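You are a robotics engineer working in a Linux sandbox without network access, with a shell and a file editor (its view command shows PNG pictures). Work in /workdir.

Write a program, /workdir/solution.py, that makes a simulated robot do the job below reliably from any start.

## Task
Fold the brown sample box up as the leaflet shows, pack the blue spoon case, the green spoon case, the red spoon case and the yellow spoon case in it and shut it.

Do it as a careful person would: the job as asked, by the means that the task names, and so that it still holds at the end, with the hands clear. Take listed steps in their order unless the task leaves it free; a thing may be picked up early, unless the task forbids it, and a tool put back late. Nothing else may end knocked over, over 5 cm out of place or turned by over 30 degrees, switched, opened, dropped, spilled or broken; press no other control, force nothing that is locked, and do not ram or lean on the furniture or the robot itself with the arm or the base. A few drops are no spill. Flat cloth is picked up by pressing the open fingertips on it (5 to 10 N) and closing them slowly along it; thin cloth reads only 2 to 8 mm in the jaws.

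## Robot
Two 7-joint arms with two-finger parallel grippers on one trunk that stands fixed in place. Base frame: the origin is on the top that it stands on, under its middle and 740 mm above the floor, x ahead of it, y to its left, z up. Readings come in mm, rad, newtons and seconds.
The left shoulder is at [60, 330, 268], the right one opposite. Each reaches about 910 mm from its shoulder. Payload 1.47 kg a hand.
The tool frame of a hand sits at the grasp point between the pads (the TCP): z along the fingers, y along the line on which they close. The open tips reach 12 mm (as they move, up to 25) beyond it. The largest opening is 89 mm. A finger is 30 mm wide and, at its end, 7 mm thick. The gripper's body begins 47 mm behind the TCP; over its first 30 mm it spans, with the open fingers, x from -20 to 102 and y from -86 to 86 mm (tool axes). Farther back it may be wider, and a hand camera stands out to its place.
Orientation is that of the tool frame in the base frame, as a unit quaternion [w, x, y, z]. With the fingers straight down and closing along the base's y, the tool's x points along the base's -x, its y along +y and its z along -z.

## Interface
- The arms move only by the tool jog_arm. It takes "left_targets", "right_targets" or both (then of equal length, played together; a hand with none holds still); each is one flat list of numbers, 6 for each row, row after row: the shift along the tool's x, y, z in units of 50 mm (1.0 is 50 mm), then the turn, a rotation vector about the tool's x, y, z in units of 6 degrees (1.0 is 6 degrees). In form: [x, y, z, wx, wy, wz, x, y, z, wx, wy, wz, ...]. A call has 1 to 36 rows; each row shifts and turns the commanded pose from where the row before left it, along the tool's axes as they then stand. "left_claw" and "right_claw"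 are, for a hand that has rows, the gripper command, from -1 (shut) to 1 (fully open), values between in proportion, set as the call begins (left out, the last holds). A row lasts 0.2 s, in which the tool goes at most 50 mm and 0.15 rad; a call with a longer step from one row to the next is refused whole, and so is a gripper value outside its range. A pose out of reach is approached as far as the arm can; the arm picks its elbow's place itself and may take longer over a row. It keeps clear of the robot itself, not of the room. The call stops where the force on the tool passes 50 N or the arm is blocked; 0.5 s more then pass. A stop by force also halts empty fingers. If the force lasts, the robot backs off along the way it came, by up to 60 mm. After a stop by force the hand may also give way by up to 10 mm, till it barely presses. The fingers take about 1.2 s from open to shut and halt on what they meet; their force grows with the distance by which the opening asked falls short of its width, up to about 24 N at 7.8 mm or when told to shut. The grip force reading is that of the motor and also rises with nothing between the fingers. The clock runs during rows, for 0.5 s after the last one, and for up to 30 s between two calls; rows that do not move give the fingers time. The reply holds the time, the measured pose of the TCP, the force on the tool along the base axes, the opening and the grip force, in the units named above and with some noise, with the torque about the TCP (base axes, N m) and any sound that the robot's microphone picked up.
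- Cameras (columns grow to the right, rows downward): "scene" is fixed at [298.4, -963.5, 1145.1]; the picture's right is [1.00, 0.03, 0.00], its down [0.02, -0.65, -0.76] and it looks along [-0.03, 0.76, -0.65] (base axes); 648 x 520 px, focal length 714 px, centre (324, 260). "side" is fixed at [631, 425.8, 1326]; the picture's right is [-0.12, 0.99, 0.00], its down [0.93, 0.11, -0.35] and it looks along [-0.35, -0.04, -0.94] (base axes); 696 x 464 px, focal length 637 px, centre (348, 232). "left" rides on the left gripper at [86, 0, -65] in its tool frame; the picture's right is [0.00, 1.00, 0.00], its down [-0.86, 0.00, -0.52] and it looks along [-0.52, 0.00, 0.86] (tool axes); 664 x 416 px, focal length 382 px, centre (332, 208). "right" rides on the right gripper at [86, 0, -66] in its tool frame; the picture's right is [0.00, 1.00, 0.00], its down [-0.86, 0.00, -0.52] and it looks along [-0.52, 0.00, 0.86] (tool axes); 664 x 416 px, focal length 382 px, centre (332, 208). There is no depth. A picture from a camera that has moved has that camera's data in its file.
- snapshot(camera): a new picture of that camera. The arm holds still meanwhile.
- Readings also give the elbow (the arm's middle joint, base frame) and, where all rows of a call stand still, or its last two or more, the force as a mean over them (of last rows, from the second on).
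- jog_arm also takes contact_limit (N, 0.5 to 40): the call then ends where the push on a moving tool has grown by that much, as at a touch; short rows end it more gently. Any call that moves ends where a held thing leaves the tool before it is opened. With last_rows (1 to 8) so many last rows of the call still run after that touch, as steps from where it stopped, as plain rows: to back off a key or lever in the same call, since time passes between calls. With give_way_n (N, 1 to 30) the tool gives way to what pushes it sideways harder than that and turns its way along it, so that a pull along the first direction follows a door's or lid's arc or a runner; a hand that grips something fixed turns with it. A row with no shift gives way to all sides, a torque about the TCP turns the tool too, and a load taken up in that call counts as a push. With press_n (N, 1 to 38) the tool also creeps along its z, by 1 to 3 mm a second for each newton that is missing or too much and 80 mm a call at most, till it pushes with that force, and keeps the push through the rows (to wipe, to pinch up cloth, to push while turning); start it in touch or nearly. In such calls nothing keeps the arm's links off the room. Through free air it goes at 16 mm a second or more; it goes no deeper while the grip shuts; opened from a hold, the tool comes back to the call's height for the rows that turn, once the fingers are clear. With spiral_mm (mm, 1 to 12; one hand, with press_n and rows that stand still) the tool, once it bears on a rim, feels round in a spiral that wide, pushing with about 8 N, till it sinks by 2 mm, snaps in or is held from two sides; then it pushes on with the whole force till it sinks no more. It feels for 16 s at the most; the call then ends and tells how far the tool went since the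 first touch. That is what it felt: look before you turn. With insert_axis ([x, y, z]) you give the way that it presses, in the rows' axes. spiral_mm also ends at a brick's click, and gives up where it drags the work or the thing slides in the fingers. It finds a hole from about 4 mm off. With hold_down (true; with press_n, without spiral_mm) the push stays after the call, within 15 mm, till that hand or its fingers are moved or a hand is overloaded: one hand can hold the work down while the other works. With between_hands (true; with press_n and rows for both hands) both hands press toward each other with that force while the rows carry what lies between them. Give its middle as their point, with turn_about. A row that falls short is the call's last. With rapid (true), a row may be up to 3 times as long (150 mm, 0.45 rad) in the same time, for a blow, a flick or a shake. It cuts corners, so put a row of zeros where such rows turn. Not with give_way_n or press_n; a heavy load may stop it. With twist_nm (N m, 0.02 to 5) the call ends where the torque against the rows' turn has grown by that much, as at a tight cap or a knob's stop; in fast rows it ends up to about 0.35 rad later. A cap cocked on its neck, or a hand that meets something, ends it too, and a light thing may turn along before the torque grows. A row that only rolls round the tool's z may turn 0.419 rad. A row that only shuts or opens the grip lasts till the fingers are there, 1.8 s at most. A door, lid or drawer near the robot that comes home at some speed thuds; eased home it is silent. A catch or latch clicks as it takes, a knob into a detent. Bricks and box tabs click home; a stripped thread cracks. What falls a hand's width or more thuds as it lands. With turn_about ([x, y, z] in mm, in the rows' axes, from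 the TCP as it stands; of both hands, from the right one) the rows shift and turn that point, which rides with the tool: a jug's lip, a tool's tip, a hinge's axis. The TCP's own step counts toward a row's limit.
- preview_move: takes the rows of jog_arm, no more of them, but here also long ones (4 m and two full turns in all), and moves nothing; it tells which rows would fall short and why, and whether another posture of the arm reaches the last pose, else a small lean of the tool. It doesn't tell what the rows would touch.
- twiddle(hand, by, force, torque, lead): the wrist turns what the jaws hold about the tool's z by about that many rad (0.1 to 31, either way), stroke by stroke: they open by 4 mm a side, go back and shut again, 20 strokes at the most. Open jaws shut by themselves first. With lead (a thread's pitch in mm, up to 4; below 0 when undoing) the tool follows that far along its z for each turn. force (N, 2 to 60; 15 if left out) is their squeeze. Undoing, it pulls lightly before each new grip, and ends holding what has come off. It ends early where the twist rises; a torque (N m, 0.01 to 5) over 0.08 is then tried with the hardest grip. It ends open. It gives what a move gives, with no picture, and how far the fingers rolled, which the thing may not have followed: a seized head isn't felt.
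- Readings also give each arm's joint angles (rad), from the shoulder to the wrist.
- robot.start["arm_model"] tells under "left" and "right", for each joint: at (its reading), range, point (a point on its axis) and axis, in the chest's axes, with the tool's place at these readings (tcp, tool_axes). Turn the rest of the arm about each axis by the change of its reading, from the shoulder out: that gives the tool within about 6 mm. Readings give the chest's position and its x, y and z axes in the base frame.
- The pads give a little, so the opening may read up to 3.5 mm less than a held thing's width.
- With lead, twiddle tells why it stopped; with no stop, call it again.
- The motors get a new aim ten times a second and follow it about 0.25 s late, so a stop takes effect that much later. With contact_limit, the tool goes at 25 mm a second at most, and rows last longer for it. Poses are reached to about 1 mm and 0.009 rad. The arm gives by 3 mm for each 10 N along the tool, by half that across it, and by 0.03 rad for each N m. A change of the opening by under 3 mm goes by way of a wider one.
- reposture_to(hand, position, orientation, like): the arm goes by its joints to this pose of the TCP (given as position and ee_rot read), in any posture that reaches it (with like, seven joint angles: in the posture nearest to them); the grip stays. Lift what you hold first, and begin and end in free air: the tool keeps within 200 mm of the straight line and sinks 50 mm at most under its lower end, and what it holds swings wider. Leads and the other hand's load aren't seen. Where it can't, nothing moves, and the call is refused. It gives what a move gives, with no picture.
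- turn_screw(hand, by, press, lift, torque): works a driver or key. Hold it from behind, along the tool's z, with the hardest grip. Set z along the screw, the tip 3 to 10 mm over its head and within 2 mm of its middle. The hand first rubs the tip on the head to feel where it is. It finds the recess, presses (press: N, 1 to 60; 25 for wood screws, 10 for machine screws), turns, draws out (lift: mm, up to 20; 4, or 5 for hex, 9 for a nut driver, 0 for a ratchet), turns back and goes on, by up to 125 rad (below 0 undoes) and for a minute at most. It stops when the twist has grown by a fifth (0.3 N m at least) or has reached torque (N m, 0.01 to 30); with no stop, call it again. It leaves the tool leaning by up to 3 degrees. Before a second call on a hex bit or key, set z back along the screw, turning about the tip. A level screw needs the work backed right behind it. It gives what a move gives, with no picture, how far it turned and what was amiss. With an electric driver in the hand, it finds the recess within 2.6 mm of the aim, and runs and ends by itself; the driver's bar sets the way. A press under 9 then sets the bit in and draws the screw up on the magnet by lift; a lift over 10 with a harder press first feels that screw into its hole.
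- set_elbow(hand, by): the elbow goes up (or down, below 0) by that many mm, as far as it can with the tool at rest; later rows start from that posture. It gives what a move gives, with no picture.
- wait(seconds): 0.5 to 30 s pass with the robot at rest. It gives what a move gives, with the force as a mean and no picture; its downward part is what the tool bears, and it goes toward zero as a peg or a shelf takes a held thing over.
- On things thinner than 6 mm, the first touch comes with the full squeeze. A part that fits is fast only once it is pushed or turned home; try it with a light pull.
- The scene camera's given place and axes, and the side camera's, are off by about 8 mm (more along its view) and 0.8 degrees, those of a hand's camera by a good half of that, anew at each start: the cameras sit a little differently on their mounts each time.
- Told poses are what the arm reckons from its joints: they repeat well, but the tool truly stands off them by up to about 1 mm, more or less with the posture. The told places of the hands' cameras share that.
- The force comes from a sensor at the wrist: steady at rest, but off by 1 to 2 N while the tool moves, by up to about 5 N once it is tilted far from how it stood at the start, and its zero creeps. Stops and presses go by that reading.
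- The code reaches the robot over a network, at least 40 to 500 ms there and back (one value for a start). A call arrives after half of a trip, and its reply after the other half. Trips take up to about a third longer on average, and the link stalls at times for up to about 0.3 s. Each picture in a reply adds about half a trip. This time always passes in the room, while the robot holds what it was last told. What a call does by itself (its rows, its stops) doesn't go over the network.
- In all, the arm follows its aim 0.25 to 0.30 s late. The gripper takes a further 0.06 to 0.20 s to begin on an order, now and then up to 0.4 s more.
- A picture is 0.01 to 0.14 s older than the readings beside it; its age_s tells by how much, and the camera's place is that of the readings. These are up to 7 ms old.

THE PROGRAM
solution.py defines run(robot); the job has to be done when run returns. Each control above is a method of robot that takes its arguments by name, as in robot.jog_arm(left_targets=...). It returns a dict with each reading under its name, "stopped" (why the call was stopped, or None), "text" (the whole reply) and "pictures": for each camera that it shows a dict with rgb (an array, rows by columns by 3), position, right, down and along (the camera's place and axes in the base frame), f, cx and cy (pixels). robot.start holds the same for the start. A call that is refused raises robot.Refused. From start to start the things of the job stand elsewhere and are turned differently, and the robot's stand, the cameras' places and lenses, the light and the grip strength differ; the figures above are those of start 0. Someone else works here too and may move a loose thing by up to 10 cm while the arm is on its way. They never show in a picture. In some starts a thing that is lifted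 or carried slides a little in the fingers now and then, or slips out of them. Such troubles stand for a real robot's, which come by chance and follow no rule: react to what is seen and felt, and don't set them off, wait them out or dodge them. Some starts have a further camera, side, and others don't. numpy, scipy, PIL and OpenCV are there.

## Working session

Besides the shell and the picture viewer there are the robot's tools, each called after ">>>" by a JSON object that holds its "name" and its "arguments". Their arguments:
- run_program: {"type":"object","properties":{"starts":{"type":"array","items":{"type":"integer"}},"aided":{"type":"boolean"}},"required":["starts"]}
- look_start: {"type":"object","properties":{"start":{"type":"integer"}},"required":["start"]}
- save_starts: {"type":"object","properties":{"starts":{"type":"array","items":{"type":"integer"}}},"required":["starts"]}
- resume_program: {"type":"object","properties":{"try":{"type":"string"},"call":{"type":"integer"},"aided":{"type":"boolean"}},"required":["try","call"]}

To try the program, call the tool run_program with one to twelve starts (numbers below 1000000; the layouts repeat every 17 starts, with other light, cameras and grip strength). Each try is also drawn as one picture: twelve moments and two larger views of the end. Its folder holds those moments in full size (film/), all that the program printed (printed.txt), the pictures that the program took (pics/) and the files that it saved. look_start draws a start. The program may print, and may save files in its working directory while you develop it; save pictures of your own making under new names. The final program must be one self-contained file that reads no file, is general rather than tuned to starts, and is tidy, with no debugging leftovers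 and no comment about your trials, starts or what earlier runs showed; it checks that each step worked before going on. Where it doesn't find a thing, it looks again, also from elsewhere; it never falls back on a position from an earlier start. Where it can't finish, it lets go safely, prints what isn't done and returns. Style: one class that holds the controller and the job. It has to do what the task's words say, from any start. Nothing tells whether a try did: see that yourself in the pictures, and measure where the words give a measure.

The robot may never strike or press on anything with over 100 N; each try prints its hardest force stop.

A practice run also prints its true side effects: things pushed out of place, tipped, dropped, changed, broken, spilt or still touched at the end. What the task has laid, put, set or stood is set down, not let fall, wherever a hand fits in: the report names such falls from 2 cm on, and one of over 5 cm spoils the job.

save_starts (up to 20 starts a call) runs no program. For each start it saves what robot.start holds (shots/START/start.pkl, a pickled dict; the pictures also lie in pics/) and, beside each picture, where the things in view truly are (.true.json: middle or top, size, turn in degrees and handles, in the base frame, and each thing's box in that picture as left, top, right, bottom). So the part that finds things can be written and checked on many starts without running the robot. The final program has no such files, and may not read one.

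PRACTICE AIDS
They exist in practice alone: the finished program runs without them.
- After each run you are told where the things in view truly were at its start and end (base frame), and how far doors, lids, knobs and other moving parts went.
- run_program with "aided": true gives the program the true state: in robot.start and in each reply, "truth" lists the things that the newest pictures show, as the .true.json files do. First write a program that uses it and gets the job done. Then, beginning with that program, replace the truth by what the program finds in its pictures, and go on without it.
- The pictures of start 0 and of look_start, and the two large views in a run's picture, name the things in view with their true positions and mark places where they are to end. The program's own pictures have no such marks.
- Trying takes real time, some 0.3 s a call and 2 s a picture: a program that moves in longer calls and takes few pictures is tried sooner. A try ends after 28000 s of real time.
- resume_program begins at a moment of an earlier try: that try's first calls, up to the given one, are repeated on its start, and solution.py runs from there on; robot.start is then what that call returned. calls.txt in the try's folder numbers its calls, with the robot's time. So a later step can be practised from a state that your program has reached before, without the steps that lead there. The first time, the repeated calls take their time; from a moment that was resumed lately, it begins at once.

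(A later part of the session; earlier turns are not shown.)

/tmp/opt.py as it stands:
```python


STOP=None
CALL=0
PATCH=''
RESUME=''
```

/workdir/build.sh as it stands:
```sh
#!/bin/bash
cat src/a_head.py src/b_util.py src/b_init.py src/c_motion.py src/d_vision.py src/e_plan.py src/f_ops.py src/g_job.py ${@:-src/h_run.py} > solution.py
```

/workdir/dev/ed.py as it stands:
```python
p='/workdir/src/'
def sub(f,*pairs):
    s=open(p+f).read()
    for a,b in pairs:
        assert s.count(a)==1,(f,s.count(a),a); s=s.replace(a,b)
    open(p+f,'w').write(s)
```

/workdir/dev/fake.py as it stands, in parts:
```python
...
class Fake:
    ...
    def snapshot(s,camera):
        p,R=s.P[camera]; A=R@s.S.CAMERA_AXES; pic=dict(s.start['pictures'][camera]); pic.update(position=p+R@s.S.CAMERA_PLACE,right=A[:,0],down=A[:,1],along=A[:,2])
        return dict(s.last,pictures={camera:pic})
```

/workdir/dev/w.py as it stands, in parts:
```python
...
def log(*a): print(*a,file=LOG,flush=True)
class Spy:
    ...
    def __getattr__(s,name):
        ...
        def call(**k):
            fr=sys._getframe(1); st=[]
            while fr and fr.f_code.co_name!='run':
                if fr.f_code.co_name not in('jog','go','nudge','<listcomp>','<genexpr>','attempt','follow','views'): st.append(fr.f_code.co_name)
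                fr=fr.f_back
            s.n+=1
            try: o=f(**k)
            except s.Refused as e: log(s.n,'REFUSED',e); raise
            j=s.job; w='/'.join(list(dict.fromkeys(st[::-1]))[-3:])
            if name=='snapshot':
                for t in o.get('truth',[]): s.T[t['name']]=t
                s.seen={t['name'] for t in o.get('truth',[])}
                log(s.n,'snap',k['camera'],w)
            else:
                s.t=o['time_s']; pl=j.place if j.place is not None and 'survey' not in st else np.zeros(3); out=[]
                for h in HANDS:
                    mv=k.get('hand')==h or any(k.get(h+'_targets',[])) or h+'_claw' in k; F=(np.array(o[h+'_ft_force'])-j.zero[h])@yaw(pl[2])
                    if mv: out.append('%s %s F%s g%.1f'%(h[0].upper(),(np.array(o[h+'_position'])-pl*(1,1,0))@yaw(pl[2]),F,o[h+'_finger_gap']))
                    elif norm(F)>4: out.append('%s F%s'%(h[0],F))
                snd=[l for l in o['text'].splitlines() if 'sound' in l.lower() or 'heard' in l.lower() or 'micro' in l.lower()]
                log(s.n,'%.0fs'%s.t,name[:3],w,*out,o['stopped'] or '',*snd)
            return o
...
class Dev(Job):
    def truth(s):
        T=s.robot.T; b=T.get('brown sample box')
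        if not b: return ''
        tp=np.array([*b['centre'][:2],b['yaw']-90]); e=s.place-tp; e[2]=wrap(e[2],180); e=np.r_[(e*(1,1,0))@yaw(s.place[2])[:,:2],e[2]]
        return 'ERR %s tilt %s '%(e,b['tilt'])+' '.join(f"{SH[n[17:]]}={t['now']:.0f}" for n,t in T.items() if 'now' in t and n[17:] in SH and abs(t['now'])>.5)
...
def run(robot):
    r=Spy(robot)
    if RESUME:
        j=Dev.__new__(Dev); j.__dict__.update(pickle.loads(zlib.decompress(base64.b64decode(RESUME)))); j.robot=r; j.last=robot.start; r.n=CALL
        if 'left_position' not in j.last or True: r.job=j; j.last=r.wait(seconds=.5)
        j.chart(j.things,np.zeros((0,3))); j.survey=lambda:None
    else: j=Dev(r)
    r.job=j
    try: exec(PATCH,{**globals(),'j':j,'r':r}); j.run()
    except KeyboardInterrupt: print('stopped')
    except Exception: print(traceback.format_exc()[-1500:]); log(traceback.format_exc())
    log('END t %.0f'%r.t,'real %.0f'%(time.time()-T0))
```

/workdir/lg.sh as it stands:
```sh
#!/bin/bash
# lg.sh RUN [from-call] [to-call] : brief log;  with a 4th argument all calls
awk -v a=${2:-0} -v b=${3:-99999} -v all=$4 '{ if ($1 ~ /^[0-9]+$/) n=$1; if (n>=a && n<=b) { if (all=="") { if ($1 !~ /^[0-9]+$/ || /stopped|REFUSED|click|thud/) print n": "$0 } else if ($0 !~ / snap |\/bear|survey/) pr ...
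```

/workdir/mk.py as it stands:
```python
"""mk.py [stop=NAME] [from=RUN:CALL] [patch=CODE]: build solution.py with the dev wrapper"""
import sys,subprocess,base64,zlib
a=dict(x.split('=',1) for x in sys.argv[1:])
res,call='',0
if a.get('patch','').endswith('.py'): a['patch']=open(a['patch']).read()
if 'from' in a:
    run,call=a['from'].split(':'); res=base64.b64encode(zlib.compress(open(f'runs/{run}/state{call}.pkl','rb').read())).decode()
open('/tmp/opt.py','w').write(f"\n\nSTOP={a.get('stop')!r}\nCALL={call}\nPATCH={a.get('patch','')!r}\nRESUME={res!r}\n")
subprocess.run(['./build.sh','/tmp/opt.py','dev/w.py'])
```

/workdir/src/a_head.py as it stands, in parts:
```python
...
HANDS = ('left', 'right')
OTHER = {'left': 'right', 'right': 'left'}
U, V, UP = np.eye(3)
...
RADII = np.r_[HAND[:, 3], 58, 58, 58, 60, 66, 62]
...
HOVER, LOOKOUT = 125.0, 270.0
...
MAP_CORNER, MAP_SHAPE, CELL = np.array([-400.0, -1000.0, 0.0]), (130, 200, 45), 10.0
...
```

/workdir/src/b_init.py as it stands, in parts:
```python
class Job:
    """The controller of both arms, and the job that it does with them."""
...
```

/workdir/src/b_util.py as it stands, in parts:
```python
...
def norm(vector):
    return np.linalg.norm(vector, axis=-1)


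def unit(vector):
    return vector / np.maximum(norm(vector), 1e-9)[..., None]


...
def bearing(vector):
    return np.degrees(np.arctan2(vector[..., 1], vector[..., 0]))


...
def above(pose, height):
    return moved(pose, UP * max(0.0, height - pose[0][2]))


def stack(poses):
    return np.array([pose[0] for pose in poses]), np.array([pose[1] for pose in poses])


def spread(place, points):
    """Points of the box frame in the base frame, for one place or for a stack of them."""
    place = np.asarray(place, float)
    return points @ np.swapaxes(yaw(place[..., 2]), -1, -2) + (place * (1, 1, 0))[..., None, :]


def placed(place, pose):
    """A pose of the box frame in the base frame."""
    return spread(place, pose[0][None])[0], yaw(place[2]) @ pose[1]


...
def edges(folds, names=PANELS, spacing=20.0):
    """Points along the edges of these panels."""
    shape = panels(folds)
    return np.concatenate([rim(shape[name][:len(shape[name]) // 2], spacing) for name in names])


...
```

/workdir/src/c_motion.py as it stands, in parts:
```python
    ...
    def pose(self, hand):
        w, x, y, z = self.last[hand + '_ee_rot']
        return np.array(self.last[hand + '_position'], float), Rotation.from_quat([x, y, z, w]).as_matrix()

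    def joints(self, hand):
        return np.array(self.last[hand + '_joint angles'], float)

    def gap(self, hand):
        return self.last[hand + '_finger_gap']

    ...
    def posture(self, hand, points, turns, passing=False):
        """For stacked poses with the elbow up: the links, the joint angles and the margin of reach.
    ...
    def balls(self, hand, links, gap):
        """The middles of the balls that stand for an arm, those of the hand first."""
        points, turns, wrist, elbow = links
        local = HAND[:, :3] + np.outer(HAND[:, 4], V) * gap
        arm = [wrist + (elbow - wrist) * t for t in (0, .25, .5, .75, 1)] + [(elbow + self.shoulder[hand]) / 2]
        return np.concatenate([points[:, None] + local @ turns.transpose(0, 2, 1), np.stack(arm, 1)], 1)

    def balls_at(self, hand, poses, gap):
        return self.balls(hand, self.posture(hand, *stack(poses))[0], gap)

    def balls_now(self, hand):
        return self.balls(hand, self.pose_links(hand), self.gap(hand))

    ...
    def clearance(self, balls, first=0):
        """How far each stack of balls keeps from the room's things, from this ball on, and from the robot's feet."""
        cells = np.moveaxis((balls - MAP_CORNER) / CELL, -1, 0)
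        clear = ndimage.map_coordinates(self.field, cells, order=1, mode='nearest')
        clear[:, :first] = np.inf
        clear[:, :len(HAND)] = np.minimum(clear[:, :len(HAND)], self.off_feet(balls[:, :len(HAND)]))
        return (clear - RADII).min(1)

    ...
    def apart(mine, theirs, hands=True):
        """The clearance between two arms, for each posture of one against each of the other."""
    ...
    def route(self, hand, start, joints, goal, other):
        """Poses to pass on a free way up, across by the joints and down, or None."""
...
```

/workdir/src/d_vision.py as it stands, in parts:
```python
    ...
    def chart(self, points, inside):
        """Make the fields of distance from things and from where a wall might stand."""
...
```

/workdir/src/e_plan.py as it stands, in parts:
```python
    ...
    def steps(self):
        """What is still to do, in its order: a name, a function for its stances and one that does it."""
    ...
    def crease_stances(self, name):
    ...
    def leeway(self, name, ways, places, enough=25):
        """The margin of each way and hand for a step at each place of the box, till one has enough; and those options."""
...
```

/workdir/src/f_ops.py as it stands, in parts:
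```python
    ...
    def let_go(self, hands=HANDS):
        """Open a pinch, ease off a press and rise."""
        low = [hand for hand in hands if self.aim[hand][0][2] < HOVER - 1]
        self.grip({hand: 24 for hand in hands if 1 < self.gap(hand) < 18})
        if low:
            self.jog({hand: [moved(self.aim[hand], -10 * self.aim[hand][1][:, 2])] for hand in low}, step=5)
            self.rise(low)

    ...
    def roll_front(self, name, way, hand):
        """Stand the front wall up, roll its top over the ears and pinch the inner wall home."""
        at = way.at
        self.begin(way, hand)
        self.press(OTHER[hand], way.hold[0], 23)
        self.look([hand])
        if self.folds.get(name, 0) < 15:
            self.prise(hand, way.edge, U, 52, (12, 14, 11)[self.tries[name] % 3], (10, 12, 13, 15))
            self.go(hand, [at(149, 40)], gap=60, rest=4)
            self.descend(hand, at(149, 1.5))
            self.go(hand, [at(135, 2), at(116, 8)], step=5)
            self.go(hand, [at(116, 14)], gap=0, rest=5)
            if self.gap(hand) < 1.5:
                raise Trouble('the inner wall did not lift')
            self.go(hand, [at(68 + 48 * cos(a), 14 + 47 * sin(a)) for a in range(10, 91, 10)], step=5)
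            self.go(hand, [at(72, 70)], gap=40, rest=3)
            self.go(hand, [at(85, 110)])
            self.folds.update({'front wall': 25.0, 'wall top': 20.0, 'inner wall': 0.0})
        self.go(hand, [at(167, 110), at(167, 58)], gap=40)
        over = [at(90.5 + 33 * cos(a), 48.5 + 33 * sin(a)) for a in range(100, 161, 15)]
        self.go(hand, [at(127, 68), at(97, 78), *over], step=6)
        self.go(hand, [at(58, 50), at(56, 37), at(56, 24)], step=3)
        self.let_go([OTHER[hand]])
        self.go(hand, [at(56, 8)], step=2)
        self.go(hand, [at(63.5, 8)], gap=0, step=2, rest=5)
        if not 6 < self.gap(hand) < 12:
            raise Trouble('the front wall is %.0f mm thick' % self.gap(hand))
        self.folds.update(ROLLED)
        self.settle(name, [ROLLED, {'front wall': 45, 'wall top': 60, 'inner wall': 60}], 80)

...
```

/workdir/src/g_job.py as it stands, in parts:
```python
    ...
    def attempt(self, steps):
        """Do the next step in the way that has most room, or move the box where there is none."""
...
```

```bash
cd /workdir && ./lg.sh 047_start0 345 420 1 | head -90; cat dev/p1.py dev/fake.py
```

```text
 FIT 0.90 [297.6 -70.5 -90.5] LS=77 LFE=80 LBE=82 RS=78 RFE=82 RBE=81
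 TRU ERR [-1.6 1.6 0.5] tilt 0 LS=75 LBE=80 LFE=81 RS=76 RBE=79 RFE=82
== STEP front wall call 345 try 0 t 482 real 675
346 486s rep roll_front/begin/travel R [179.2 15.1 125.4] F[0.1 -0.1 0.2] g0.0 
347 489s rep roll_front/begin/travel L [-31.6 -47.9 125.2] F[0.1 0.3 -0.3] g0.0 
 FIT 0.91 [297.8 -71.3 -90.5] LS=75 LFE=81 LBE=82 RS=79 RFE=83 RBE=81
 TRU ERR [-0.7 1.8 0.5] tilt 0 LS=75 LBE=80 LFE=81 RS=76 RBE=79 RFE=82
350 490s jog roll_front/press/descend L [-31.5 -48. 125.2] F[0.3 0.1 -0.5] g0.0 
351 495s jog roll_front/press/descend L [-30.3 -47.7 32.3] F[-0.1 0.1 0.5] g0.0 
352 496s jog roll_front/press L [-29.8 -47.8 27.8] F[-0.8 -0.3 2.9] g0.0 
 FIT 0.91 [298.3 -72.6 -90.8] LS=78 LFE=81 LBE=82 RS=79 RFE=83 RBE=81
 TRU ERR [0.6 1.3 -0.8] tilt 0 LS=76 LBE=80 LFE=81 RS=76 RBE=79 RFE=82
362 507s jog roll_front/prise/descend l F[-5.4 -3.4 22.6] R [177.1 15.2 125.3] F[0. -0.2 0.1] g0.0 
363 511s jog roll_front/prise/descend l F[-5. -3. 22.2] R [177.9 14.8 27.6] F[-0. 0.3 -0.2] g0.0 
364 513s jog roll_front/prise l F[-5.1 -2.7 22.] R [178.1 14.6 24.3] F[0.4 -2.2 6.1] g0.0 
365 515s jog roll_front/prise l F[-4.5 -2.9 21.6] R [172.5 15.6 24.3] F[3.8 -0.1 5.5] g0.0 
366 517s jog roll_front/prise l F[-4.8 -2.5 21.7] R [170.6 15.3 24.3] F[8. 1.7 5.7] g0.0 
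367 518s jog roll_front/prise l F[-4.8 -2.4 21.3] R [170.2 15.3 24.3] F[11.2 2.4 5.9] g0.0 
368 520s jog roll_front/prise l F[-5. -2.7 21.9] R [169.1 15.5 30.7] F[11.9 3.3 0.3] g0.0 
369 522s jog roll_front/prise l F[-5.1 -2.7 22.3] R [166.5 15.5 42.5] F[12.1 3.8 1.6] g0.0 
370 523s jog roll_front/prise l F[-5.4 -2.7 22.] R [161.7 15.5 52.6] F[12.2 2.2 2.6] g0.0 
371 525s jog roll_front/prise l F[-5.6 -3.1 22.4] R [150.4 15.6 63.6] F[8.6 2.1 4.7] g0.0 
372 526s jog roll_front/prise l F[-5.7 -3.3 22.2] R [158.1 14.9 72.3] F[-0. 0.3 -0.4] g0.0 
373 526s jog roll_front/prise l F[-5.6 -2.9 22.3] R [180. 14.9 67.6] F[0.1 0.4 -0.3] g0.0 
374 528s jog roll_front l F[-4.9 -2.9 21.7] R [149.2 29.7 63.1] F[0.1 0.2 -0.4] g59.7 
375 529s jog roll_front/descend l F[-4.8 -3.1 21.5] 
376 531s jog roll_front/descend l F[-4.7 -2.7 21.8] R [149.5 30.2 25.3] F[0.5 0.1 1.4] g59.7 
377 534s jog roll_front l F[-10.7 -4.5 25.] R [119.1 29.7 31.5] F[8.2 0.1 3.4] g62.0 
378 536s jog roll_front l F[-3. -1.5 17.9] R [114.6 29.3 37.6] F[-3.6 -1.9 1.4] g3.3 
379 540s jog roll_front l F[-2.4 -0.9 19.5] R [68.9 29. 83.7] F[3.5 -1.1 -5.7] g3.3 
380 541s jog roll_front l F[-1.8 -0. 18.] R [72.3 29.4 93.2] F[0.2 0.6 -0.3] g39.9 
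381 542s jog roll_front l F[-1.8 0.2 17.4] R [85.5 29.9 133.6] F[0.1 0. -0.3] g39.9 
382 544s jog roll_front l F[-1.7 -0. 17.5] R [167.5 29.1 81.5] F[-0.2 -0.3 0.] g39.9 
383 549s jog roll_front l F[-1.9 -0.2 17.6] R [59. 30.1 85.5] F[-0.1 -1.5 4.9] g39.9 
384 553s jog roll_front l F[-1.8 -0. 17.6] R [52.9 30.2 51.3] F[-3.1 -1.9 6.7] g41.6 
385 554s jog roll_front/let_go L [-33.9 -48.7 28.] F[0.2 0.4 1.1] g0.0 r F[-2.5 -1.5 6.2] 
386 555s jog roll_front/let_go/rise L [-34.8 -48.9 124.4] F[-0.5 -0. 0.2] g0.0 r F[-2.5 -0.9 6.2] 
387 557s jog roll_front R [54.4 31.5 35.3] F[0.1 0.4 8.2] g43.9 
388 560s jog roll_front R [60.5 31.9 35.8] F[-1.9 -0.1 9.] g40.3 
!! TROUBLE front wall the front wall is 40 mm thick
389 561s jog withdraw/let_go R [63.3 31.7 46.6] F[0.2 0.9 2.8] g20.1 
390 563s jog withdraw/let_go/rise R [63.5 29.2 124.] F[-0. 0.1 -0.7] g14.9 
391 564s jog withdraw/let_go/grip R [63.6 29.3 123.7] F[-0.2 0.2 -0.4] g25.7 
 FIT 0.26 [317.9 -81.1 -87.2] LS=76 LFE=81 LBE=82 RS=79 RFE=83 RBE=81 FW=12 WT=18 IW=-1
 TRU ERR [-5.9 19.2 3.8] tilt 14 LS=90 LBE=79 BW=2 LFE=89 FW=85 WT=74 RS=90 RBE=79 RFE=89 IW=63
 FIT 0.01 [384.5 -159.5 292.7] LS=78 LFE=81 LBE=82 RS=79 RFE=83 RBE=81 FW=25 WT=20
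 TRU ERR [98.9 51.4 23.7] tilt 14 LS=90 LBE=79 BW=2 LFE=89 FW=85 WT=74 RS=90 RBE=79 RFE=89 IW=63
396 568s rep locate/find_box/travel L [-218.3 -108.7 270.1] F[-0.7 -0.4 -0.1] g0.0 
 FIT 0.32 [318.7 -91.2 272.5] LS=78 LFE=81 LBE=82 RS=79 RFE=83 RBE=81 FW=25 WT=20
 TRU ERR [4.1 19.6 3.5] tilt 14 LS=90 LBE=79 BW=2 LFE=89 FW=85 WT=74 RS=90 RBE=79 RFE=89 IW=63
398 575s rep locate/find_box/travel L [-191.6 -9.7 269.7] F[-0. -0.7 0.1] g0.0 
 FIT 0.27 [318.5 -90.8 273.3] LS=78 LFE=81 LBE=82 RS=79 RFE=83 RBE=81 FW=25 WT=20
 TRU ERR [4. 19.3 4.3] tilt 14 LS=90 LBE=79 BW=2 LFE=89 FW=85 WT=74 RS=90 RBE=79 RFE=89 IW=63
400 577s rep locate/find_box/travel R [51.5 62.8 226.9] F[-0.3 -0.2 1.4] g23.8 stopped (right hand): the held thing left the tool heard: thud
401 579s rep locate/find_box/travel L [-132.7 139.7 270.5] F[0.2 -0.2 0.4] g0.0 heard: thud
 FIT 0.12 [292.5 -90.8 267.1] LS=78 LFE=81 LBE=82 RS=79 RFE=83 RBE=81 FW=25 WT=20
 TRU ERR [0.7 -740.4 61.1] tilt 172 LS=90 LBE=79 BW=2 LFE=89 FW=85 WT=74 RS=90 RBE=79 RFE=89 IW=63
403 582s rep locate/find_box/travel L [-164.3 -80.6 124.5] F[0.5 -0.4 0.2] g0.0 
404 584s rep locate/find_box/travel L [66.9 -139.7 270.2] F[-0.1 -0.3 -0.1] g0.0 
405 586s jog locate/find_box/travel R [43.4 93.7 226.5] F[-0.2 -0.1 -0.4] g23.8 
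406 REFUSED it found no way there; nothing moved
407 587s rep locate/find_box/travel L [-94.2 -152.3 170.2] F[0. -0.3 0.1] g0.0 
408 589s rep locate/find_box/travel R [-95. 102.8 269.9] F[-0.2 0.1 -0.3] g23.8 
410 593s rep locate/find_box/travel R [484.4 94.9 270.8] F[-0.1 -0.5 -0.2] g23.8 
412 596s rep locate/find_box/travel L [453.8 -455. 125.4] F[-0.3 0.4 0.2] g0.0 
413 597s rep locate/find_box/travel L [620.1 -449.8 170.2] F[-0.1 0.2 0.2] g0.0 
414 601s rep locate/find_box/travel R [351.7 -517.6 270.3] F[0. 0.1 -0.1] g23.8 
416 604s rep locate/find_box/travel L [713. -394.8 270.2] F[-0.1 0.1 0.2] g0.0 
418 607s rep locate/find_box/travel L [708.7 -465.7 269.8] F[-0.8 0.1 0.2] g0.0 
420 610s rep locate/find_box/travel R [493.3 -525.6 270.5] F[0. 0.3 -0.1] g23.8 
from v3 import *
def job(n):
    j=Job.__new__(Job); j.__dict__.update(pickle.load(open(f'sv/job{n}.pkl','rb'))); j.done=set(); j.slots={}; j.goal=None
    j.cases={c:np.r_[j.T[c+' spoon case']['centre'][:2],j.T[c+' spoon case']['yaw']] for c in HUES}
    return j
def finish(j,name,way):
    j.done.add(name)
    if 'side' in name: j.folds[name]=82; j.folds[name[:-4]+'front ear']=j.folds[name[:-4]+'back ear']=-33
    elif name=='front wall': j.folds.update(ROLLED)
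    elif name in HUES: j.slots[name]=way.slot
    elif name=='back wall': j.folds.update({'back wall':25,'lid':24})
    else: j.folds[name]=83
if __name__=='__main__':
  ims=[]
  for n in map(int,sys.argv[1:]):
    j=job(n); log=[]; t0=time.time(); im=mapim(j).copy(); k=.42
    def px(p): return np.int32(np.c_[(900-p[:,1])*k,(770-p[:,0])*k])
    try:
      for it in range(40):
        steps=j.steps()
        if not steps: break
        if not j.done: steps=j.opening(steps)
        name,st,act=steps[0]; M,O=j.leeway(name,st(name),j.place[None],99); m=M.max(0); o=[O[M[:,0].argmax()]] if O else []
        if m[0]>0 and j.goal is None: finish(j,name,o[0][0]); log.append('%s%s%.0f'%(''.join(w[0] for w in name.split()).upper(),o[0][1][0],m[0]))
        else:
            hand,pose,leg,last=j.plan_move(steps); j.goal=1; j.place=leg[-1]; log.append('>%s%d(%.0f,%.0f,%.0f)'%(hand[0],len(leg),*leg[-1][:2],wrap(leg[-1][2])))
            cv2.polylines(im,[px(leg)],False,(0,0,0),2)
            if last:
                j.goal=None
                for c in panels(j.folds).values(): cv2.polylines(im,[px(spread(j.place,c[:len(c)//2]))],True,[(255,0,0),(0,150,0),(0,0,255),(0,0,0)][len(j.done)//4])
    except Trouble as e: log.append(str(e))
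    print(n,' '.join(log),'%.0fs'%(time.time()-t0)); cv2.putText(im,str(n),(5,25),0,1,(0,0,0),2); ims.append(im)
  for i in range(0,len(ims),6): save(f'v/plan{i//6}.png',ims[i:i+6])
import numpy as np, pickle
from scipy.spatial.transform import Rotation as Rot
class Fake:
    class Refused(Exception): pass
    def __init__(s,n,S):
        s.S=S; s.start=pickle.load(open(f'shots/{n}/start.pkl','rb')); s.last=dict(s.start); s.t=0; s.n=n; s.P={}; s.calls=0
        s.j=S.Job.__new__(S.Job); s.j.shoulder={'left':np.array([60,330,268.]),'right':np.array([60,-330,268.])}
        for h in ('left','right'):
            w,x,y,z=s.start[h+'_ee_rot']; s.P[h]=[np.array(s.start[h+'_position'],float),Rot.from_quat([x,y,z,w]).as_matrix()]
    def put(s,h,p,R):
        s.P[h]=[p,R]; q=Rot.from_matrix(R).as_quat(); s.last=dict(s.last); s.last[h+'_position']=list(p); s.last[h+'_ee_rot']=[q[3],*q[:3]]
        s.last[h+'_joint angles']=list(s.j.posture(h,p[None],R[None])[1][0])
    def jog_arm(s,**k):
        s.calls+=1
        for h in ('left','right'):
            r=np.array(k.get(h+'_targets',[])).reshape(-1,6); p,R=s.P[h]
            for a in r:
                assert np.linalg.norm(a[:3])<=1 and np.linalg.norm(np.radians(a[3:]*6))<=.15
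                p=p+R@a[:3]*50; R=R@Rot.from_rotvec(np.radians(a[3:]*6)).as_matrix()
            s.put(h,p,R)
            if h+'_claw' in k: s.last[h+'_finger_gap']=(k[h+'_claw']+1)*44.4
        s.t+=len(r)*.2+.8; s.last['time_s']=s.t; return s.last
    def reposture_to(s,hand,position,orientation,like):
        s.calls+=1; w,x,y,z=orientation; s.t+=1+np.abs(np.array(like)-s.last[hand+'_joint angles']).max()
        s.put(hand,np.array(position),Rot.from_quat([x,y,z,w]).as_matrix()); s.last['time_s']=s.t; return s.last
    def snapshot(s,camera):
        p,R=s.P[camera]; A=R@s.S.CAMERA_AXES; pic=dict(s.start['pictures'][camera]); pic.update(position=p+R@s.S.CAMERA_PLACE,right=A[:,0],down=A[:,1],along=A[:,2])
        return dict(s.last,pictures={camera:pic})
```

```bash
cd /workdir && grep -l -i click runs/*/printed.txt runs/*/log.txt runs/*/calls.txt 2>/dev/null; head -5 dev/v3.py; cat > dev/st.py <<'E'
"""load a state pkl into an offline job"""
import sys,pickle,importlib.util,subprocess,numpy as np
sys.path.insert(0,'/workdir/dev')
src=''.join(open('/workdir/src/'+f).read() for f in 'a_head.py b_util.py b_init.py c_motion.py d_vision.py e_plan.py f_ops.py g_job.py'.split())
exec(compile(src,'sol','exec'))
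np.set_printoptions(precision=1,suppress=True,linewidth=200)
def load(run,call):
    j=Job.__new__(Job); j.__dict__.update(pickle.load(open(f'/workdir/runs/{run}/state{call}.pkl','rb')))
    j.chart(j.things,np.zeros((0,3)))
    if not hasattr(j,'last'):
        j.last={}
        for h in HANDS:
            p,R=j.aim[h]; q=Rotation.from_matrix(R).as_quat()
            j.last.update({h+'_position':p,h+'_ee_rot':[q[3],*q[:3]],h+'_joint angles':j.posture(h,p[None],R[None])[1][0],h+'_finger_gap':0})
    return j
E
cat > /tmp/a.py <<'E'
exec(open('/workdir/dev/st.py').read())
j=load('047_start8',164)
print(j.aim['left'][0],j.aim['right'][0],j.joints('left'),j.joints('right'))
M,O=j.leeway('left side',j.crease_stances('left side'),j.place[None],99)
for m,(way,hand) in zip(M[:,0],O):
    if m>0:
        g={name:placed(j.place,above(p[0],HOVER)) for name,p in ((hand,way.work),(OTHER[hand],way.hold))}
        print(hand,round(m),[(n,p[0],bearing(p[1][:,0]),j.posture(n,*stack([p]))[1][0]) for n,p in g.items()])
        b={n:j.balls_at(n,[p],0) for n,p in g.items()}
        print('  apart',j.apart(b['left'],b['right']),j.apart(b['left'],b['right'],False))
        for n,p in g.items():
            print('  ',n,'vs now',j.apart(b[n],j.balls_now(OTHER[n])),'route now',bool(j.route(n,j.aim[n],j.joints(n),p,j.balls_now(OTHER[n]))),'route after',bool(j.route(n,j.aim[n],j.joints(n),p,b[OTHER[n]])),'free',bool(j.route(n,j.aim[n],j.joints(n),p,b[OTHER[n]]+5000)))
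E
python /tmp/a.py
```

```text
from v1 import *
def mapim(j,pts=None,k=.42):
    im=np.full((int(1300*k),int(2000*k),3),255,np.uint8)
    def px(p): return np.int32(np.c_[(1000-p[:,1])*k,(900-p[:,0])*k])
    g=MAP_CORNER[:2]+CELL*grid(*map(range,MAP_SHAPE[:2])).reshape(-1,2)
[ 191.9 -112.7  125. ] [ 378.6 -416.2  170.3] [ 1.3  0.2 -0.   2.1  0.   1.  -1.4] [-0.3 -0.4 -0.   2.6  0.   0.9 -0.9]
right 11 [('right', array([205.8, 201.6, 125. ]), np.float64(116.23179261290808), array([ 1.3,  0.4,  0. ,  1.9,  0. ,  0.9, -0.7])), ('left', array([ 19.9, 110. , 125. ]), np.float64(116.23179261290808), array([ 1.9, -0.6,  0. ,  2.9, -0.2,  1.1, -2.2]))]
  apart [[76.3]] [[76.3]]
   right vs now [[-74.9]] route now True route after True free True
   left vs now [[301.1]] route now False route after False free False
right 11 [('right', array([205.8, 201.6, 125. ]), np.float64(-63.76820738709191), array([1.3, 0.4, 0. , 1.9, 0. , 0.9, 2.4])), ('left', array([ 19.9, 110. , 125. ]), np.float64(116.23179261290808), array([ 1.9, -0.6,  0. ,  2.9, -0.2,  1.1, -2.2]))]
  apart [[76.3]] [[76.3]]
   right vs now [[-74.9]] route now True route after True free True
   left vs now [[301.1]] route now False route after False free False
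```

```bash
cd /workdir && cat >> /tmp/a.py <<'E'
hand='left'; goal=g['left']; start=j.aim[hand]; joints=j.joints(hand); self=j
box = cKDTree(spread(self.place, edges(self.folds)))
other=j.balls_now('right')
def free(balls):
    off = (box.query(balls)[0] - RADII).min(1)
    return np.array([self.clearance(balls), self.apart(balls, other)[:, 0], off]).min(1)
ends = np.r_[self.balls(hand, self.links(hand, joints), self.gap(hand)), self.balls_at(hand, [goal], self.gap(hand))]
print(free(ends))
foot = self.shoulder[hand] * (1, 1, 0)
for height, radius in itertools.product((HOVER, 190, LOOKOUT), (None, 400, 300, 500)):
    way = [above(start, height), above(goal, height)]
    if radius:
        middle = self.links(hand, self.posture(hand, *stack(way))[1].mean(0))
        way.insert(1, (foot + unit((middle[0][0] - foot) * (1, 1, 0)) * radius + UP * height, middle[1][0]))
    _, stops, margin = self.posture(hand, *stack([start, *way, goal]))
    rise = stops[1] - stops[0]
    stops[:2] = joints, joints + rise * (abs(rise).max() < 1)
    passed = np.concatenate([np.linspace(a, b, 12) for a, b in zip(stops, stops[1:])])
    links = self.links(hand, passed)
    print(height,radius,margin,links[0][12:-12, 2].min().round(),free(self.balls(hand, links, 0)))
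E
python /tmp/a.py | tail -13
```

```text
[ 13.8 141.5  62. ]
125.0 None [146.8 146.8  67.9  67.9] 125.0 [-48.  125.4  62. ]
125.0 400 [146.8 146.8 107.2  67.9  67.9] 125.0 [-49.3 100.5  62. ]
125.0 300 [146.8 146.8 108.4  67.9  67.9] 125.0 [-47.1 135.1  62. ]
125.0 500 [146.8 146.8 105.6  67.9  67.9] 125.0 [-58.   12.2  62. ]
190 None [146.8 147.2  64.1  67.9] 190.0 [-48. 119.  62.]
190 400 [146.8 147.2 105.5  64.1  67.9] 190.0 [-50.1  96.8  62. ]
190 300 [146.8 147.2 106.6  64.1  67.9] 190.0 [-46.7 119.   62. ]
190 500 [146.8 147.2 104.2  64.1  67.9] 190.0 [-58.    5.1  62. ]
270.0 None [146.8 139.4  60.9  67.9] 270.0 [-48.  101.6  62. ]
270.0 400 [146.8 139.4 104.   60.9  67.9] 270.0 [-50.9  98.1  62. ]
270.0 300 [146.8 139.4 105.1  60.9  67.9] 270.0 [-46.6 101.6  62. ]
270.0 500 [146.8 139.4 100.5  60.9  67.9] 270.0 [-58.   10.2  62. ]
```

```bash
cd /workdir && cat > /tmp/e.py <<'E'
exec(open('/workdir/dev/ed.py').read())
sub('c_motion.py',('''        for height, radius in itertools.product((HOVER, 190, LOOKOUT), (None, 400, 300, 500)):
            way = [above(start, height), above(goal, height)]
            if radius:
                middle = self.links(hand, self.posture(hand, *stack(way))[1].mean(0))
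''','''        detours = [(0, None), *itertools.product((.5, 0, 1), (400, 300, 230, 500))]
        for (share, radius), height in itertools.product(detours, (HOVER, 190, LOOKOUT)):
            way = [above(start, height), above(goal, height)]
            if radius:
                middle = self.links(hand, (1 - share, share) @ self.posture(hand, *stack(way))[1])
'''))
sub('f_ops.py',('''        self.go(hand, [at(58, 50), at(56, 37), at(56, 24)], step=3)
        self.let_go([OTHER[hand]])
        self.go(hand, [at(56, 8)], step=2)
        self.go(hand, [at(63.5, 8)], gap=0, step=2, rest=5)
''','''        self.go(hand, [at(58, 50), at(56, 37), at(54, 28)], step=3)
        self.let_go([OTHER[hand]])
        for gap, height in ((34, 20), (28, 14), (22, 9), (16, 6)):
            self.go(hand, [at(72 - gap / 2, height)], gap=gap, step=2, rest=1)
        self.go(hand, [at(64.5, 6)], gap=0, step=2, rest=5)
'''))
E
python /tmp/e.py; python /tmp/a.py | head -5
cat > dev/x2.py <<'E'
def tr():
    r.snapshot(camera='scene'); log('  TRU',j.truth(),'grip %.1f %.1f'%(j.last['left_grip_force'],j.last['right_grip_force']))
go0=j.go
def go(hand,poses,*a,**k):
    go0(hand,poses,*a,**k)
    if poses[-1][0][0]<70 and poses[-1][0][0]>40 and poses[-1][0][2]<90: tr()
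j.go=go
name,st,act=j.steps()[0]
try: Job.attempt(j,j.steps())
except Trouble as e: log('!!',e)
raise KeyboardInterrupt
E
python mk.py from=047_start0:345 patch=dev/x2.py
```

```text
[ 191.9 -112.7  125. ] [ 378.6 -416.2  170.3] [ 1.3  0.2 -0.   2.1  0.   1.  -1.4] [-0.3 -0.4 -0.   2.6  0.   0.9 -0.9]
right 11 [('right', array([205.8, 201.6, 125. ]), np.float64(116.23179261290808), array([ 1.3,  0.4,  0. ,  1.9,  0. ,  0.9, -0.7])), ('left', array([ 19.9, 110. , 125. ]), np.float64(116.23179261290808), array([ 1.9, -0.6,  0. ,  2.9, -0.2,  1.1, -2.2]))]
  apart [[76.3]] [[76.3]]
   right vs now [[-74.9]] route now True route after True free True
   left vs now [[301.1]] route now False route after False free False
```

>>> {"name": "resume_program", "arguments": {"try": "047_start0", "call": 345, "aided": true}}

```text
start 0: the program did not end by itself; ended at 489 s after 2 calls; force stops 0; side effects: none; picture: runs/048_start0/film.png
truly, at the start (base frame, mm): brown sample box middle [269.0, 130.0, 2.0], turned 102.0 degrees; blue spoon case middle [264.0, 371.0, 14.0], turned 82.0 degrees; brown sample box inside top [267.0, 130.0, 3.0], turned 102.0 degrees; green spoon case middle [282.0, 467.0, 14.0], turned 77.0 degrees; red spoon case middle [191.0, 384.0, 14.0], turned 75.0 degrees; yellow spoon case middle [209.0, 481.0, 14.0], turned 81.0 degrees; brown sample box left front ear middle [384.0, 38.0, 2.0], turned to -0.0 degrees (shut 90.0, open 0.0); brown sample box front wall middle [357.0, 150.0, 2.0], turned to -0.0 degrees (shut 90.0, open 0.0); brown sample box wall top middle [383.0, 156.0, 2.0], turned to -0.0 degrees (shut 90.0, open 0.0); brown sample box inner wall middle [409.0, 161.0, 2.0], turned to -0.0 degrees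 (shut 90.0, open 0.0); brown sample box left side middle [293.0, 18.0, 2.0], turned to 0.0 degrees (shut 90.0, open 0.0); blue t-shirt middle [19.0, 701.0, 22.0], its own corners (two of the hem, then the upper outer ends) [[-140.0, 810.0, 40.0], [129.0, 801.0, 34.0], [176.0, 678.0, 20.0], [-119.0, 655.0, 36.0]], the middle of its top edge [54.0, 576.0, 44.0], 23% lying open; laundry basket middle [15.0, 700.0, 25.0], turned 90.0 degrees; brown sample box left back ear middle [206.0, -1.0, 2.0], turned to 0.0 degrees (shut 90.0, open 0.0); brown sample box right front ear middle [334.0, 263.0, 2.0], turned to -0.0 degrees (shut 90.0, open 0.0); brown sample box back wall middle [180.0, 111.0, 2.0], turned to -0.0 degrees (shut 90.0, open 0.0)
truly, at the end (base frame, mm): brown sample box middle [296.0, -73.0, 2.0], turned -1.0 degrees; blue spoon case middle [264.0, 371.0, 14.0], turned 82.0 degrees; brown sample box inside top [296.0, -72.0, 3.0], turned -1.0 degrees; green spoon case middle [282.0, 467.0, 14.0], turned 77.0 degrees; red spoon case middle [191.0, 384.0, 14.0], turned 75.0 degrees; yellow spoon case middle [209.0, 481.0, 14.0], turned 81.0 degrees; brown sample box left back ear middle [225.0, -4.0, 31.0], turned to 79.0 degrees (shut 90.0, open 0.0); brown sample box left side middle [199.0, -72.0, 24.0], turned to 75.6 degrees (shut 90.0, open 0.0); brown sample box left front ear middle [226.0, -141.0, 31.0], turned to 79.1 degrees (shut 90.0, open 0.0); brown sample box back wall middle [297.0, 17.0, 2.0], turned to -0.0 degrees (shut 90.0, open 0.0); brown sample box right back ear middle [369.0, -6.0, 31.0], turned to 78.3 degrees (shut 90.0, open 0.0); brown sample box front wall middle [295.0, -164.0, 2.0], turned to 0.1 degrees (shut 90.0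, open 0.0); brown sample box right front ear middle [365.0, -140.0, 32.0], turned to 84.4 degrees (shut 90.0, open 0.0); brown sample box right side middle [394.0, -74.0, 24.0], turned to 75.5 degrees (shut 90.0, open 0.0); brown sample box wall top middle [295.0, -190.0, 2.0], turned to -0.0 degrees (shut 90.0, open 0.0); brown sample box lid middle [298.0, 102.0, 2.0], turned to 0.0 degrees (shut 90.0, open 0.0)
truly, parts that move: brown sample box left front ear turns from 90 (shut) to 0 (open) degrees: -0 at the start, -74.3 to 155.8 on the way, 79.1 at the end; brown sample box front wall turns from 90 (shut) to 0 (open) degrees: -0 at the start, -0 to 0.2 on the way, 0.1 at the end; brown sample box wall top turns from 90 (shut) to 0 (open) degrees: -0 at the start, -0 to -0 on the way, -0 at the end; brown sample box inner wall turns from 90 (shut) to 0 (open) degrees: -0 at the start, -0 to -0 on the way, -0 at the end; brown sample box left side turns from 90 (shut) to 0 (open) degrees: 0 at the start, 0 to 159.8 on the way, 75.6 at the end; brown sample box left back ear turns from 90 (shut) to 0 (open) degrees: 0 at the start, -74.2 to 154.9 on the way, 79 at the end; brown sample box right front ear turns from 90 (shut) to 0 (open) degrees: -0 at the start, -71.4 to 165 on the way, 84.4 at the end; brown sample box back wall turns from 90 (shut) to 0 (open) degrees: -0 at the start, -0.1 to 0.2 on the way, -0 at the end
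stopped
```

```bash
cd /workdir; cat runs/048_start0/log.txt; cat runs/048_start0/printed.txt | tail; tail -3 runs/048_start0/calls.txt | cut -c1-200
```

```text
346 485s wai  
347 489s jog roll_front/begin/travel R [226.2 285.3 125.6] F[ 0.1 -0.2 -0.2] g0.0 
!! the right hand stayed 274 mm short of its aim
END t 489 real 668
stopped
345 484.3 s reposture_to
346 485.4 s wait
347 489.0 s jog_arm
```

```bash
cd /workdir && python - <<'E'
s=open('dev/w.py').read()
s=s.replace("except s.Refused as e: log(s.n,'REFUSED',e); raise","except s.Refused as e: log(s.n,'REFUSED',e); s.n-=1; raise")
s=s.replace("        j.chart(j.things,np.zeros((0,3))); j.survey=lambda:None","        j.chart(j.things,np.zeros((0,3))); j.survey=lambda:None\n        for h in HANDS:\n            if norm(j.aim[h][0]-j.pose(h)[0])>15: j.aim[h]=j.pose(h); log('AIM RESET',h)")
open('dev/w.py','w').write(s)
E
python mk.py from=047_start0:345 patch=dev/x2.py
cat > /tmp/b.py <<'E'
exec(open('/tmp/a.py').read().split("foot = self")[0])
foot = self.shoulder[hand] * (1, 1, 0)
for share,radius in itertools.product((0,1),(300,230)):
    height=125
    way = [above(start, height), above(goal, height)]
    middle = self.links(hand, (1 - share, share) @ self.posture(hand, *stack(way))[1])
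    way.insert(1, (foot + unit((middle[0][0] - foot) * (1, 1, 0)) * radius + UP * height, middle[1][0]))
    _, stops, margin = self.posture(hand, *stack([start, *way, goal]))
    passed = np.concatenate([np.linspace(a, b, 12) for a, b in zip(stops, stops[1:])])
    links = self.links(hand, passed); b=self.balls(hand, links, 0)
    cells = np.moveaxis((b - MAP_CORNER) / CELL, -1, 0)
    clear = ndimage.map_coordinates(self.field, cells, order=1, mode='nearest')-RADII
    i,k=np.unravel_index(clear.argmin(),clear.shape)
    print(share,radius,margin,free(b),i,k,b[i,k],links[0][i])
E
python /tmp/b.py | tail -4
```

```text
0 300 [146.8 146.8 131.6  67.9  67.9] [-22.2 141.5  62. ] 31 15 [ 23.2  41.7 368.3] [ 53.4  81.1 126.3]
0 230 [146.8 146.8  69.2  67.9  67.9] [  0.7 141.5  62. ] 32 15 [ 10.2  68.7 365.4] [ 47.8 106.4 124.2]
1 300 [146.8 146.8  66.3  67.9  67.9] [-49.6 113.3  62. ] 20 16 [ 16.8  22.6 386. ] [ 38.  -12.9 130.9]
1 230 [146.8 146.8  67.8  67.9  67.9] [-48.  124.8  62. ] 20 15 [ -0.7   2.8 382.2] [ 36.8  40.4 141. ]
```

>>> {"name": "resume_program", "arguments": {"try": "047_start0", "call": 345, "aided": true}}

```text
start 0: the program did not end by itself; ended at 559 s after 48 calls; force stops 0; side effects: sample box front is still touched; sample box inner is still touched; picture: runs/049_start0/film.png
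truly, at the start (base frame, mm): brown sample box middle [269.0, 130.0, 2.0], turned 102.0 degrees; blue spoon case middle [264.0, 371.0, 14.0], turned 82.0 degrees; brown sample box inside top [267.0, 130.0, 3.0], turned 102.0 degrees; green spoon case middle [282.0, 467.0, 14.0], turned 77.0 degrees; red spoon case middle [191.0, 384.0, 14.0], turned 75.0 degrees; yellow spoon case middle [209.0, 481.0, 14.0], turned 81.0 degrees; brown sample box left front ear middle [384.0, 38.0, 2.0], turned to -0.0 degrees (shut 90.0, open 0.0); brown sample box front wall middle [357.0, 150.0, 2.0], turned to -0.0 degrees (shut 90.0, open 0.0); brown sample box wall top middle [383.0, 156.0, 2.0], turned to -0.0 degrees (shut 90.0, open 0.0); brown sample box inner wall middle [409.0, 161.0, 2.0], turned to -0.0 degrees (shut 90.0, open 0.0); brown sample box left side middle [293.0, 18.0, 2.0], turned to 0.0 degrees (shut 90.0, open 0.0); blue t-shirt middle [19.0, 701.0, 22.0], its own corners (two of the hem, then the upper outer ends) [[-140.0, 810.0, 40.0], [129.0, 801.0, 34.0], [176.0, 678.0, 20.0], [-119.0, 655.0, 36.0]], the middle of its top edge [54.0, 576.0, 44.0], 23% lying open; laundry basket middle [15.0, 700.0, 25.0], turned 90.0 degrees; brown sample box left back ear middle [206.0, -1.0, 2.0], turned to 0.0 degrees (shut 90.0, open 0.0); brown sample box right front ear middle [334.0, 263.0, 2.0], turned to -0.0 degrees (shut 90.0, open 0.0); brown sample box back wall middle [180.0, 111.0, 2.0], turned to -0.0 degrees (shut 90.0, open 0.0)
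truly, at the end (base frame, mm): brown sample box middle [300.0, -74.0, 2.0], turned 0.0 degrees; blue spoon case middle [264.0, 371.0, 14.0], turned 82.0 degrees; brown sample box inside top [300.0, -72.0, 3.0], turned 0.0 degrees; green spoon case middle [282.0, 467.0, 14.0], turned 77.0 degrees; red spoon case middle [191.0, 384.0, 14.0], turned 75.0 degrees; yellow spoon case middle [209.0, 481.0, 14.0], turned 81.0 degrees; brown sample box wall top middle [300.0, -138.0, 48.0], turned to 96.3 degrees (shut 90.0, open 0.0); brown sample box inner wall middle [300.0, -120.0, 30.0], turned to 45.9 degrees (shut 90.0, open 0.0); brown sample box front wall middle [300.0, -141.0, 25.0], turned to 88.2 degrees (shut 90.0, open 0.0); brown sample box right front ear middle [362.0, -137.0, 25.0], turned to 89.5 degrees (shut 90.0, open 0.0); brown sample box right side middle [392.0, -74.0, 25.0], turned to 89.9 degrees (shut 90.0, open 0.0); brown sample box left front ear middle [238.0, -137.0, 25.0], turned to 89.5 degrees (shut 90.0, open 0.0); brown sample box left back ear middle [235.0, -5.0, 25.0], turned to 79.2 degrees (shut 90.0, open 0.0); brown sample box left side middle [209.0, -73.0, 25.0], turned to 89.9 degrees (shut 90.0, open 0.0); brown sample box right back ear middle [366.0, -5.0, 25.0], turned to 78.2 degrees (shut 90.0, open 0.0); brown sample box back wall middle [301.0, 17.0, 2.0], turned to 0.0 degrees (shut 90.0, open 0.0)
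truly, parts that move: brown sample box left front ear turns from 90 (shut) to 0 (open) degrees: -0 at the start, -0 to 98.9 on the way, 89.5 at the end; brown sample box front wall turns from 90 (shut) to 0 (open) degrees: -0 at the start, -0 to 88.4 on the way, 88.2 at the end; brown sample box wall top turns from 90 (shut) to 0 (open) degrees: -0 at the start, -0 to 96.8 on the way, 96.3 at the end; brown sample box inner wall turns from 90 (shut) to 0 (open) degrees: -0 at the start, -7 to 46 on the way, 45.9 at the end; brown sample box left side turns from 90 (shut) to 0 (open) degrees: 0 at the start, 0 to 90.1 on the way, 89.9 at the end; brown sample box left back ear turns from 90 (shut) to 0 (open) degrees: 0 at the start, 0 to 79.4 on the way, 79.2 at the end; brown sample box right front ear turns from 90 (shut) to 0 (open) degrees: -0 at the start, -0 to 101.9 on the way, 89.5 at the end; brown sample box back wall turns from 90 (shut) to 0 (open) degrees: -0 at the start, -0 to 0.3 on the way, 0 at the end
stopped
```

```bash
cd /workdir && grep -v -E ' snap |bear' runs/049_start0/log.txt | tail -24 | sed 's/  */ /g' | cut -c1-170
```

```text
372 525s jog <module>/roll_front/prise l F[-6.7 -3.7 21.7] R [150.8 15.4 64.2] F[7.7 0.7 4.2] g0.0 
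373 526s jog <module>/roll_front/prise l F[-6.7 -3.4 21. ] R [158.9 15.3 72.6] F[-0.1 -0. 0. ] g0.0 
374 527s jog <module>/roll_front/prise l F[-6.3 -3.3 21.4] R [179.8 14.7 69.1] F[-0.3 -0.1 0.1] g0.0 
375 529s jog <module>/roll_front l F[-6.1 -3.1 21. ] R [148.6 30.2 64.6] F[-0.1 0.1 0. ] g59.7 
376 530s jog <module>/roll_front/descend l F[-5.8 -2.9 20.5] 
377 532s jog <module>/roll_front/descend l F[-5.5 -3. 20.5] R [148.6 30.9 26.3] F[0.3 0.4 0.2] g59.7 
378 534s jog <module>/roll_front l F[-10. -4.7 23.5] R [117.8 30.4 33.7] F[7.8 0.3 3.4] g62.0 
379 536s jog <module>/roll_front l F[-5.4 -0.9 19.3] R [113.8 30.3 39.7] F[-2.1 -1.2 2.7] g3.3 
380 540s jog <module>/roll_front l F[-2.2 0.1 17.9] R [69. 29. 85.1] F[ 4.1 -2.6 -1.5] g3.3 
 TRU ERR [-0.8 -0.9 -0.9] tilt 0 LBE=79 LS=77 IW=-7 WT=12 LFE=88 FW=85 RFE=88 RBE=78 RS=76 grip 19.1 21.0
382 542s jog <module>/roll_front l F[-3.4 0. 18.2] R [71.4 30.5 95.1] F[0.9 0.6 0.4] g39.9 
383 543s jog <module>/roll_front l F[-2.7 0.2 17.7] R [ 84.9 30.6 135.3] F[ 0.4 -0.1 -0.6] g39.9 
384 544s jog <module>/roll_front l F[-2.5 -0.3 18. ] R [166.4 30.5 83.5] F[0.1 0. 0. ] g39.9 
385 550s jog <module>/roll_front l F[-2.4 -0.1 17.7] R [58.2 30.3 87.2] F[ 0.3 -1.3 4. ] g39.9 
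 TRU ERR [-0.8 -0.9 -0.9] tilt 0 LBE=79 LS=81 IW=9 WT=66 LFE=99 FW=86 RFE=102 RBE=78 RS=80 grip 19.8 0.4
387 553s jog <module>/roll_front l F[-2.3 -0.5 17.5] R [50. 30.9 56.9] F[-2.2 -3.6 7.6] g41.6 
 TRU ERR [-0.8 -0.9 -0.9] tilt 0 LBE=79 LS=90 IW=22 WT=96 LFE=90 FW=88 RFE=94 RBE=78 RS=92 grip 19.7 2.0
389 554s jog <module>/roll_front/let_go L [-33.6 -48.7 28.2] F[0.9 0.4 1.3] g0.0 r F[-1.8 -2.5 6.3] 
390 556s jog roll_front/let_go/rise L [-34.3 -48.4 123.9] F[-0.3 -0.2 -0.5] g0.0 r F[-1.4 -1.6 5.7] 
391 558s jog <module>/roll_front R [52.6 31.8 48.9] F[-0.1 -1.2 6.9] g36.3 
 TRU ERR [-0.7 -1.9 -0.9] tilt 0 LBE=79 LS=90 IW=42 WT=97 LFE=90 FW=88 RFE=91 RBE=78 RS=92 grip 19.8 2.5
393 559s jog <module>/roll_front R [53. 32.5 45.1] F[-0.8 -0.9 2.6] g31.7 stopped in row 5 (right hand): the held thing left the tool; the commanded pose is now the measu
!! stopped in row 5 (right hand): the held thing left the tool; the commanded pose is now the measured one
END t 559 real 100
```

View /workdir/runs/049_start0/film.png

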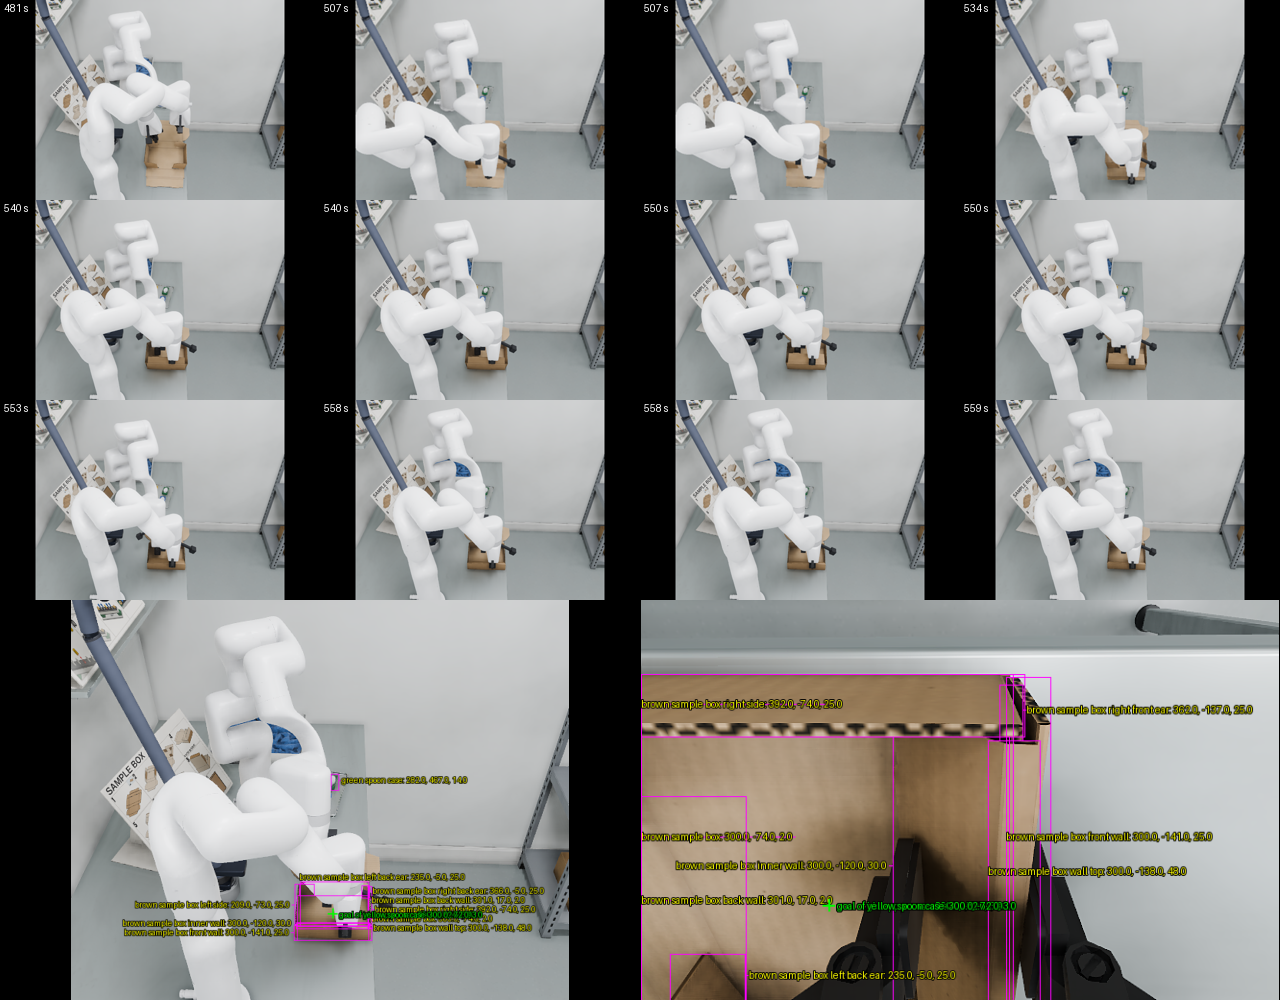

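```bash
cd /workdir && cat > /tmp/e.py <<'E'
exec(open('/workdir/dev/ed.py').read())
sub('f_ops.py',('''        for gap, height in ((34, 20), (28, 14), (22, 9), (16, 6)):
            self.go(hand, [at(72 - gap / 2, height)], gap=gap, step=2, rest=1)
        self.go(hand, [at(64.5, 6)], gap=0, step=2, rest=5)
''','''        for gap, height in ((34, 20), (28, 14), (22, 9), (16, 6), (0, 6), (0, 6)):
            with suppress(Trouble):
                self.go(hand, [at(min(64.5, 72 - gap / 2), height)], gap=gap, step=2, rest=2)
'''))
E
python /tmp/e.py; python mk.py from=047_start0:345 patch=dev/x2.py
```

```text
(no output)
```

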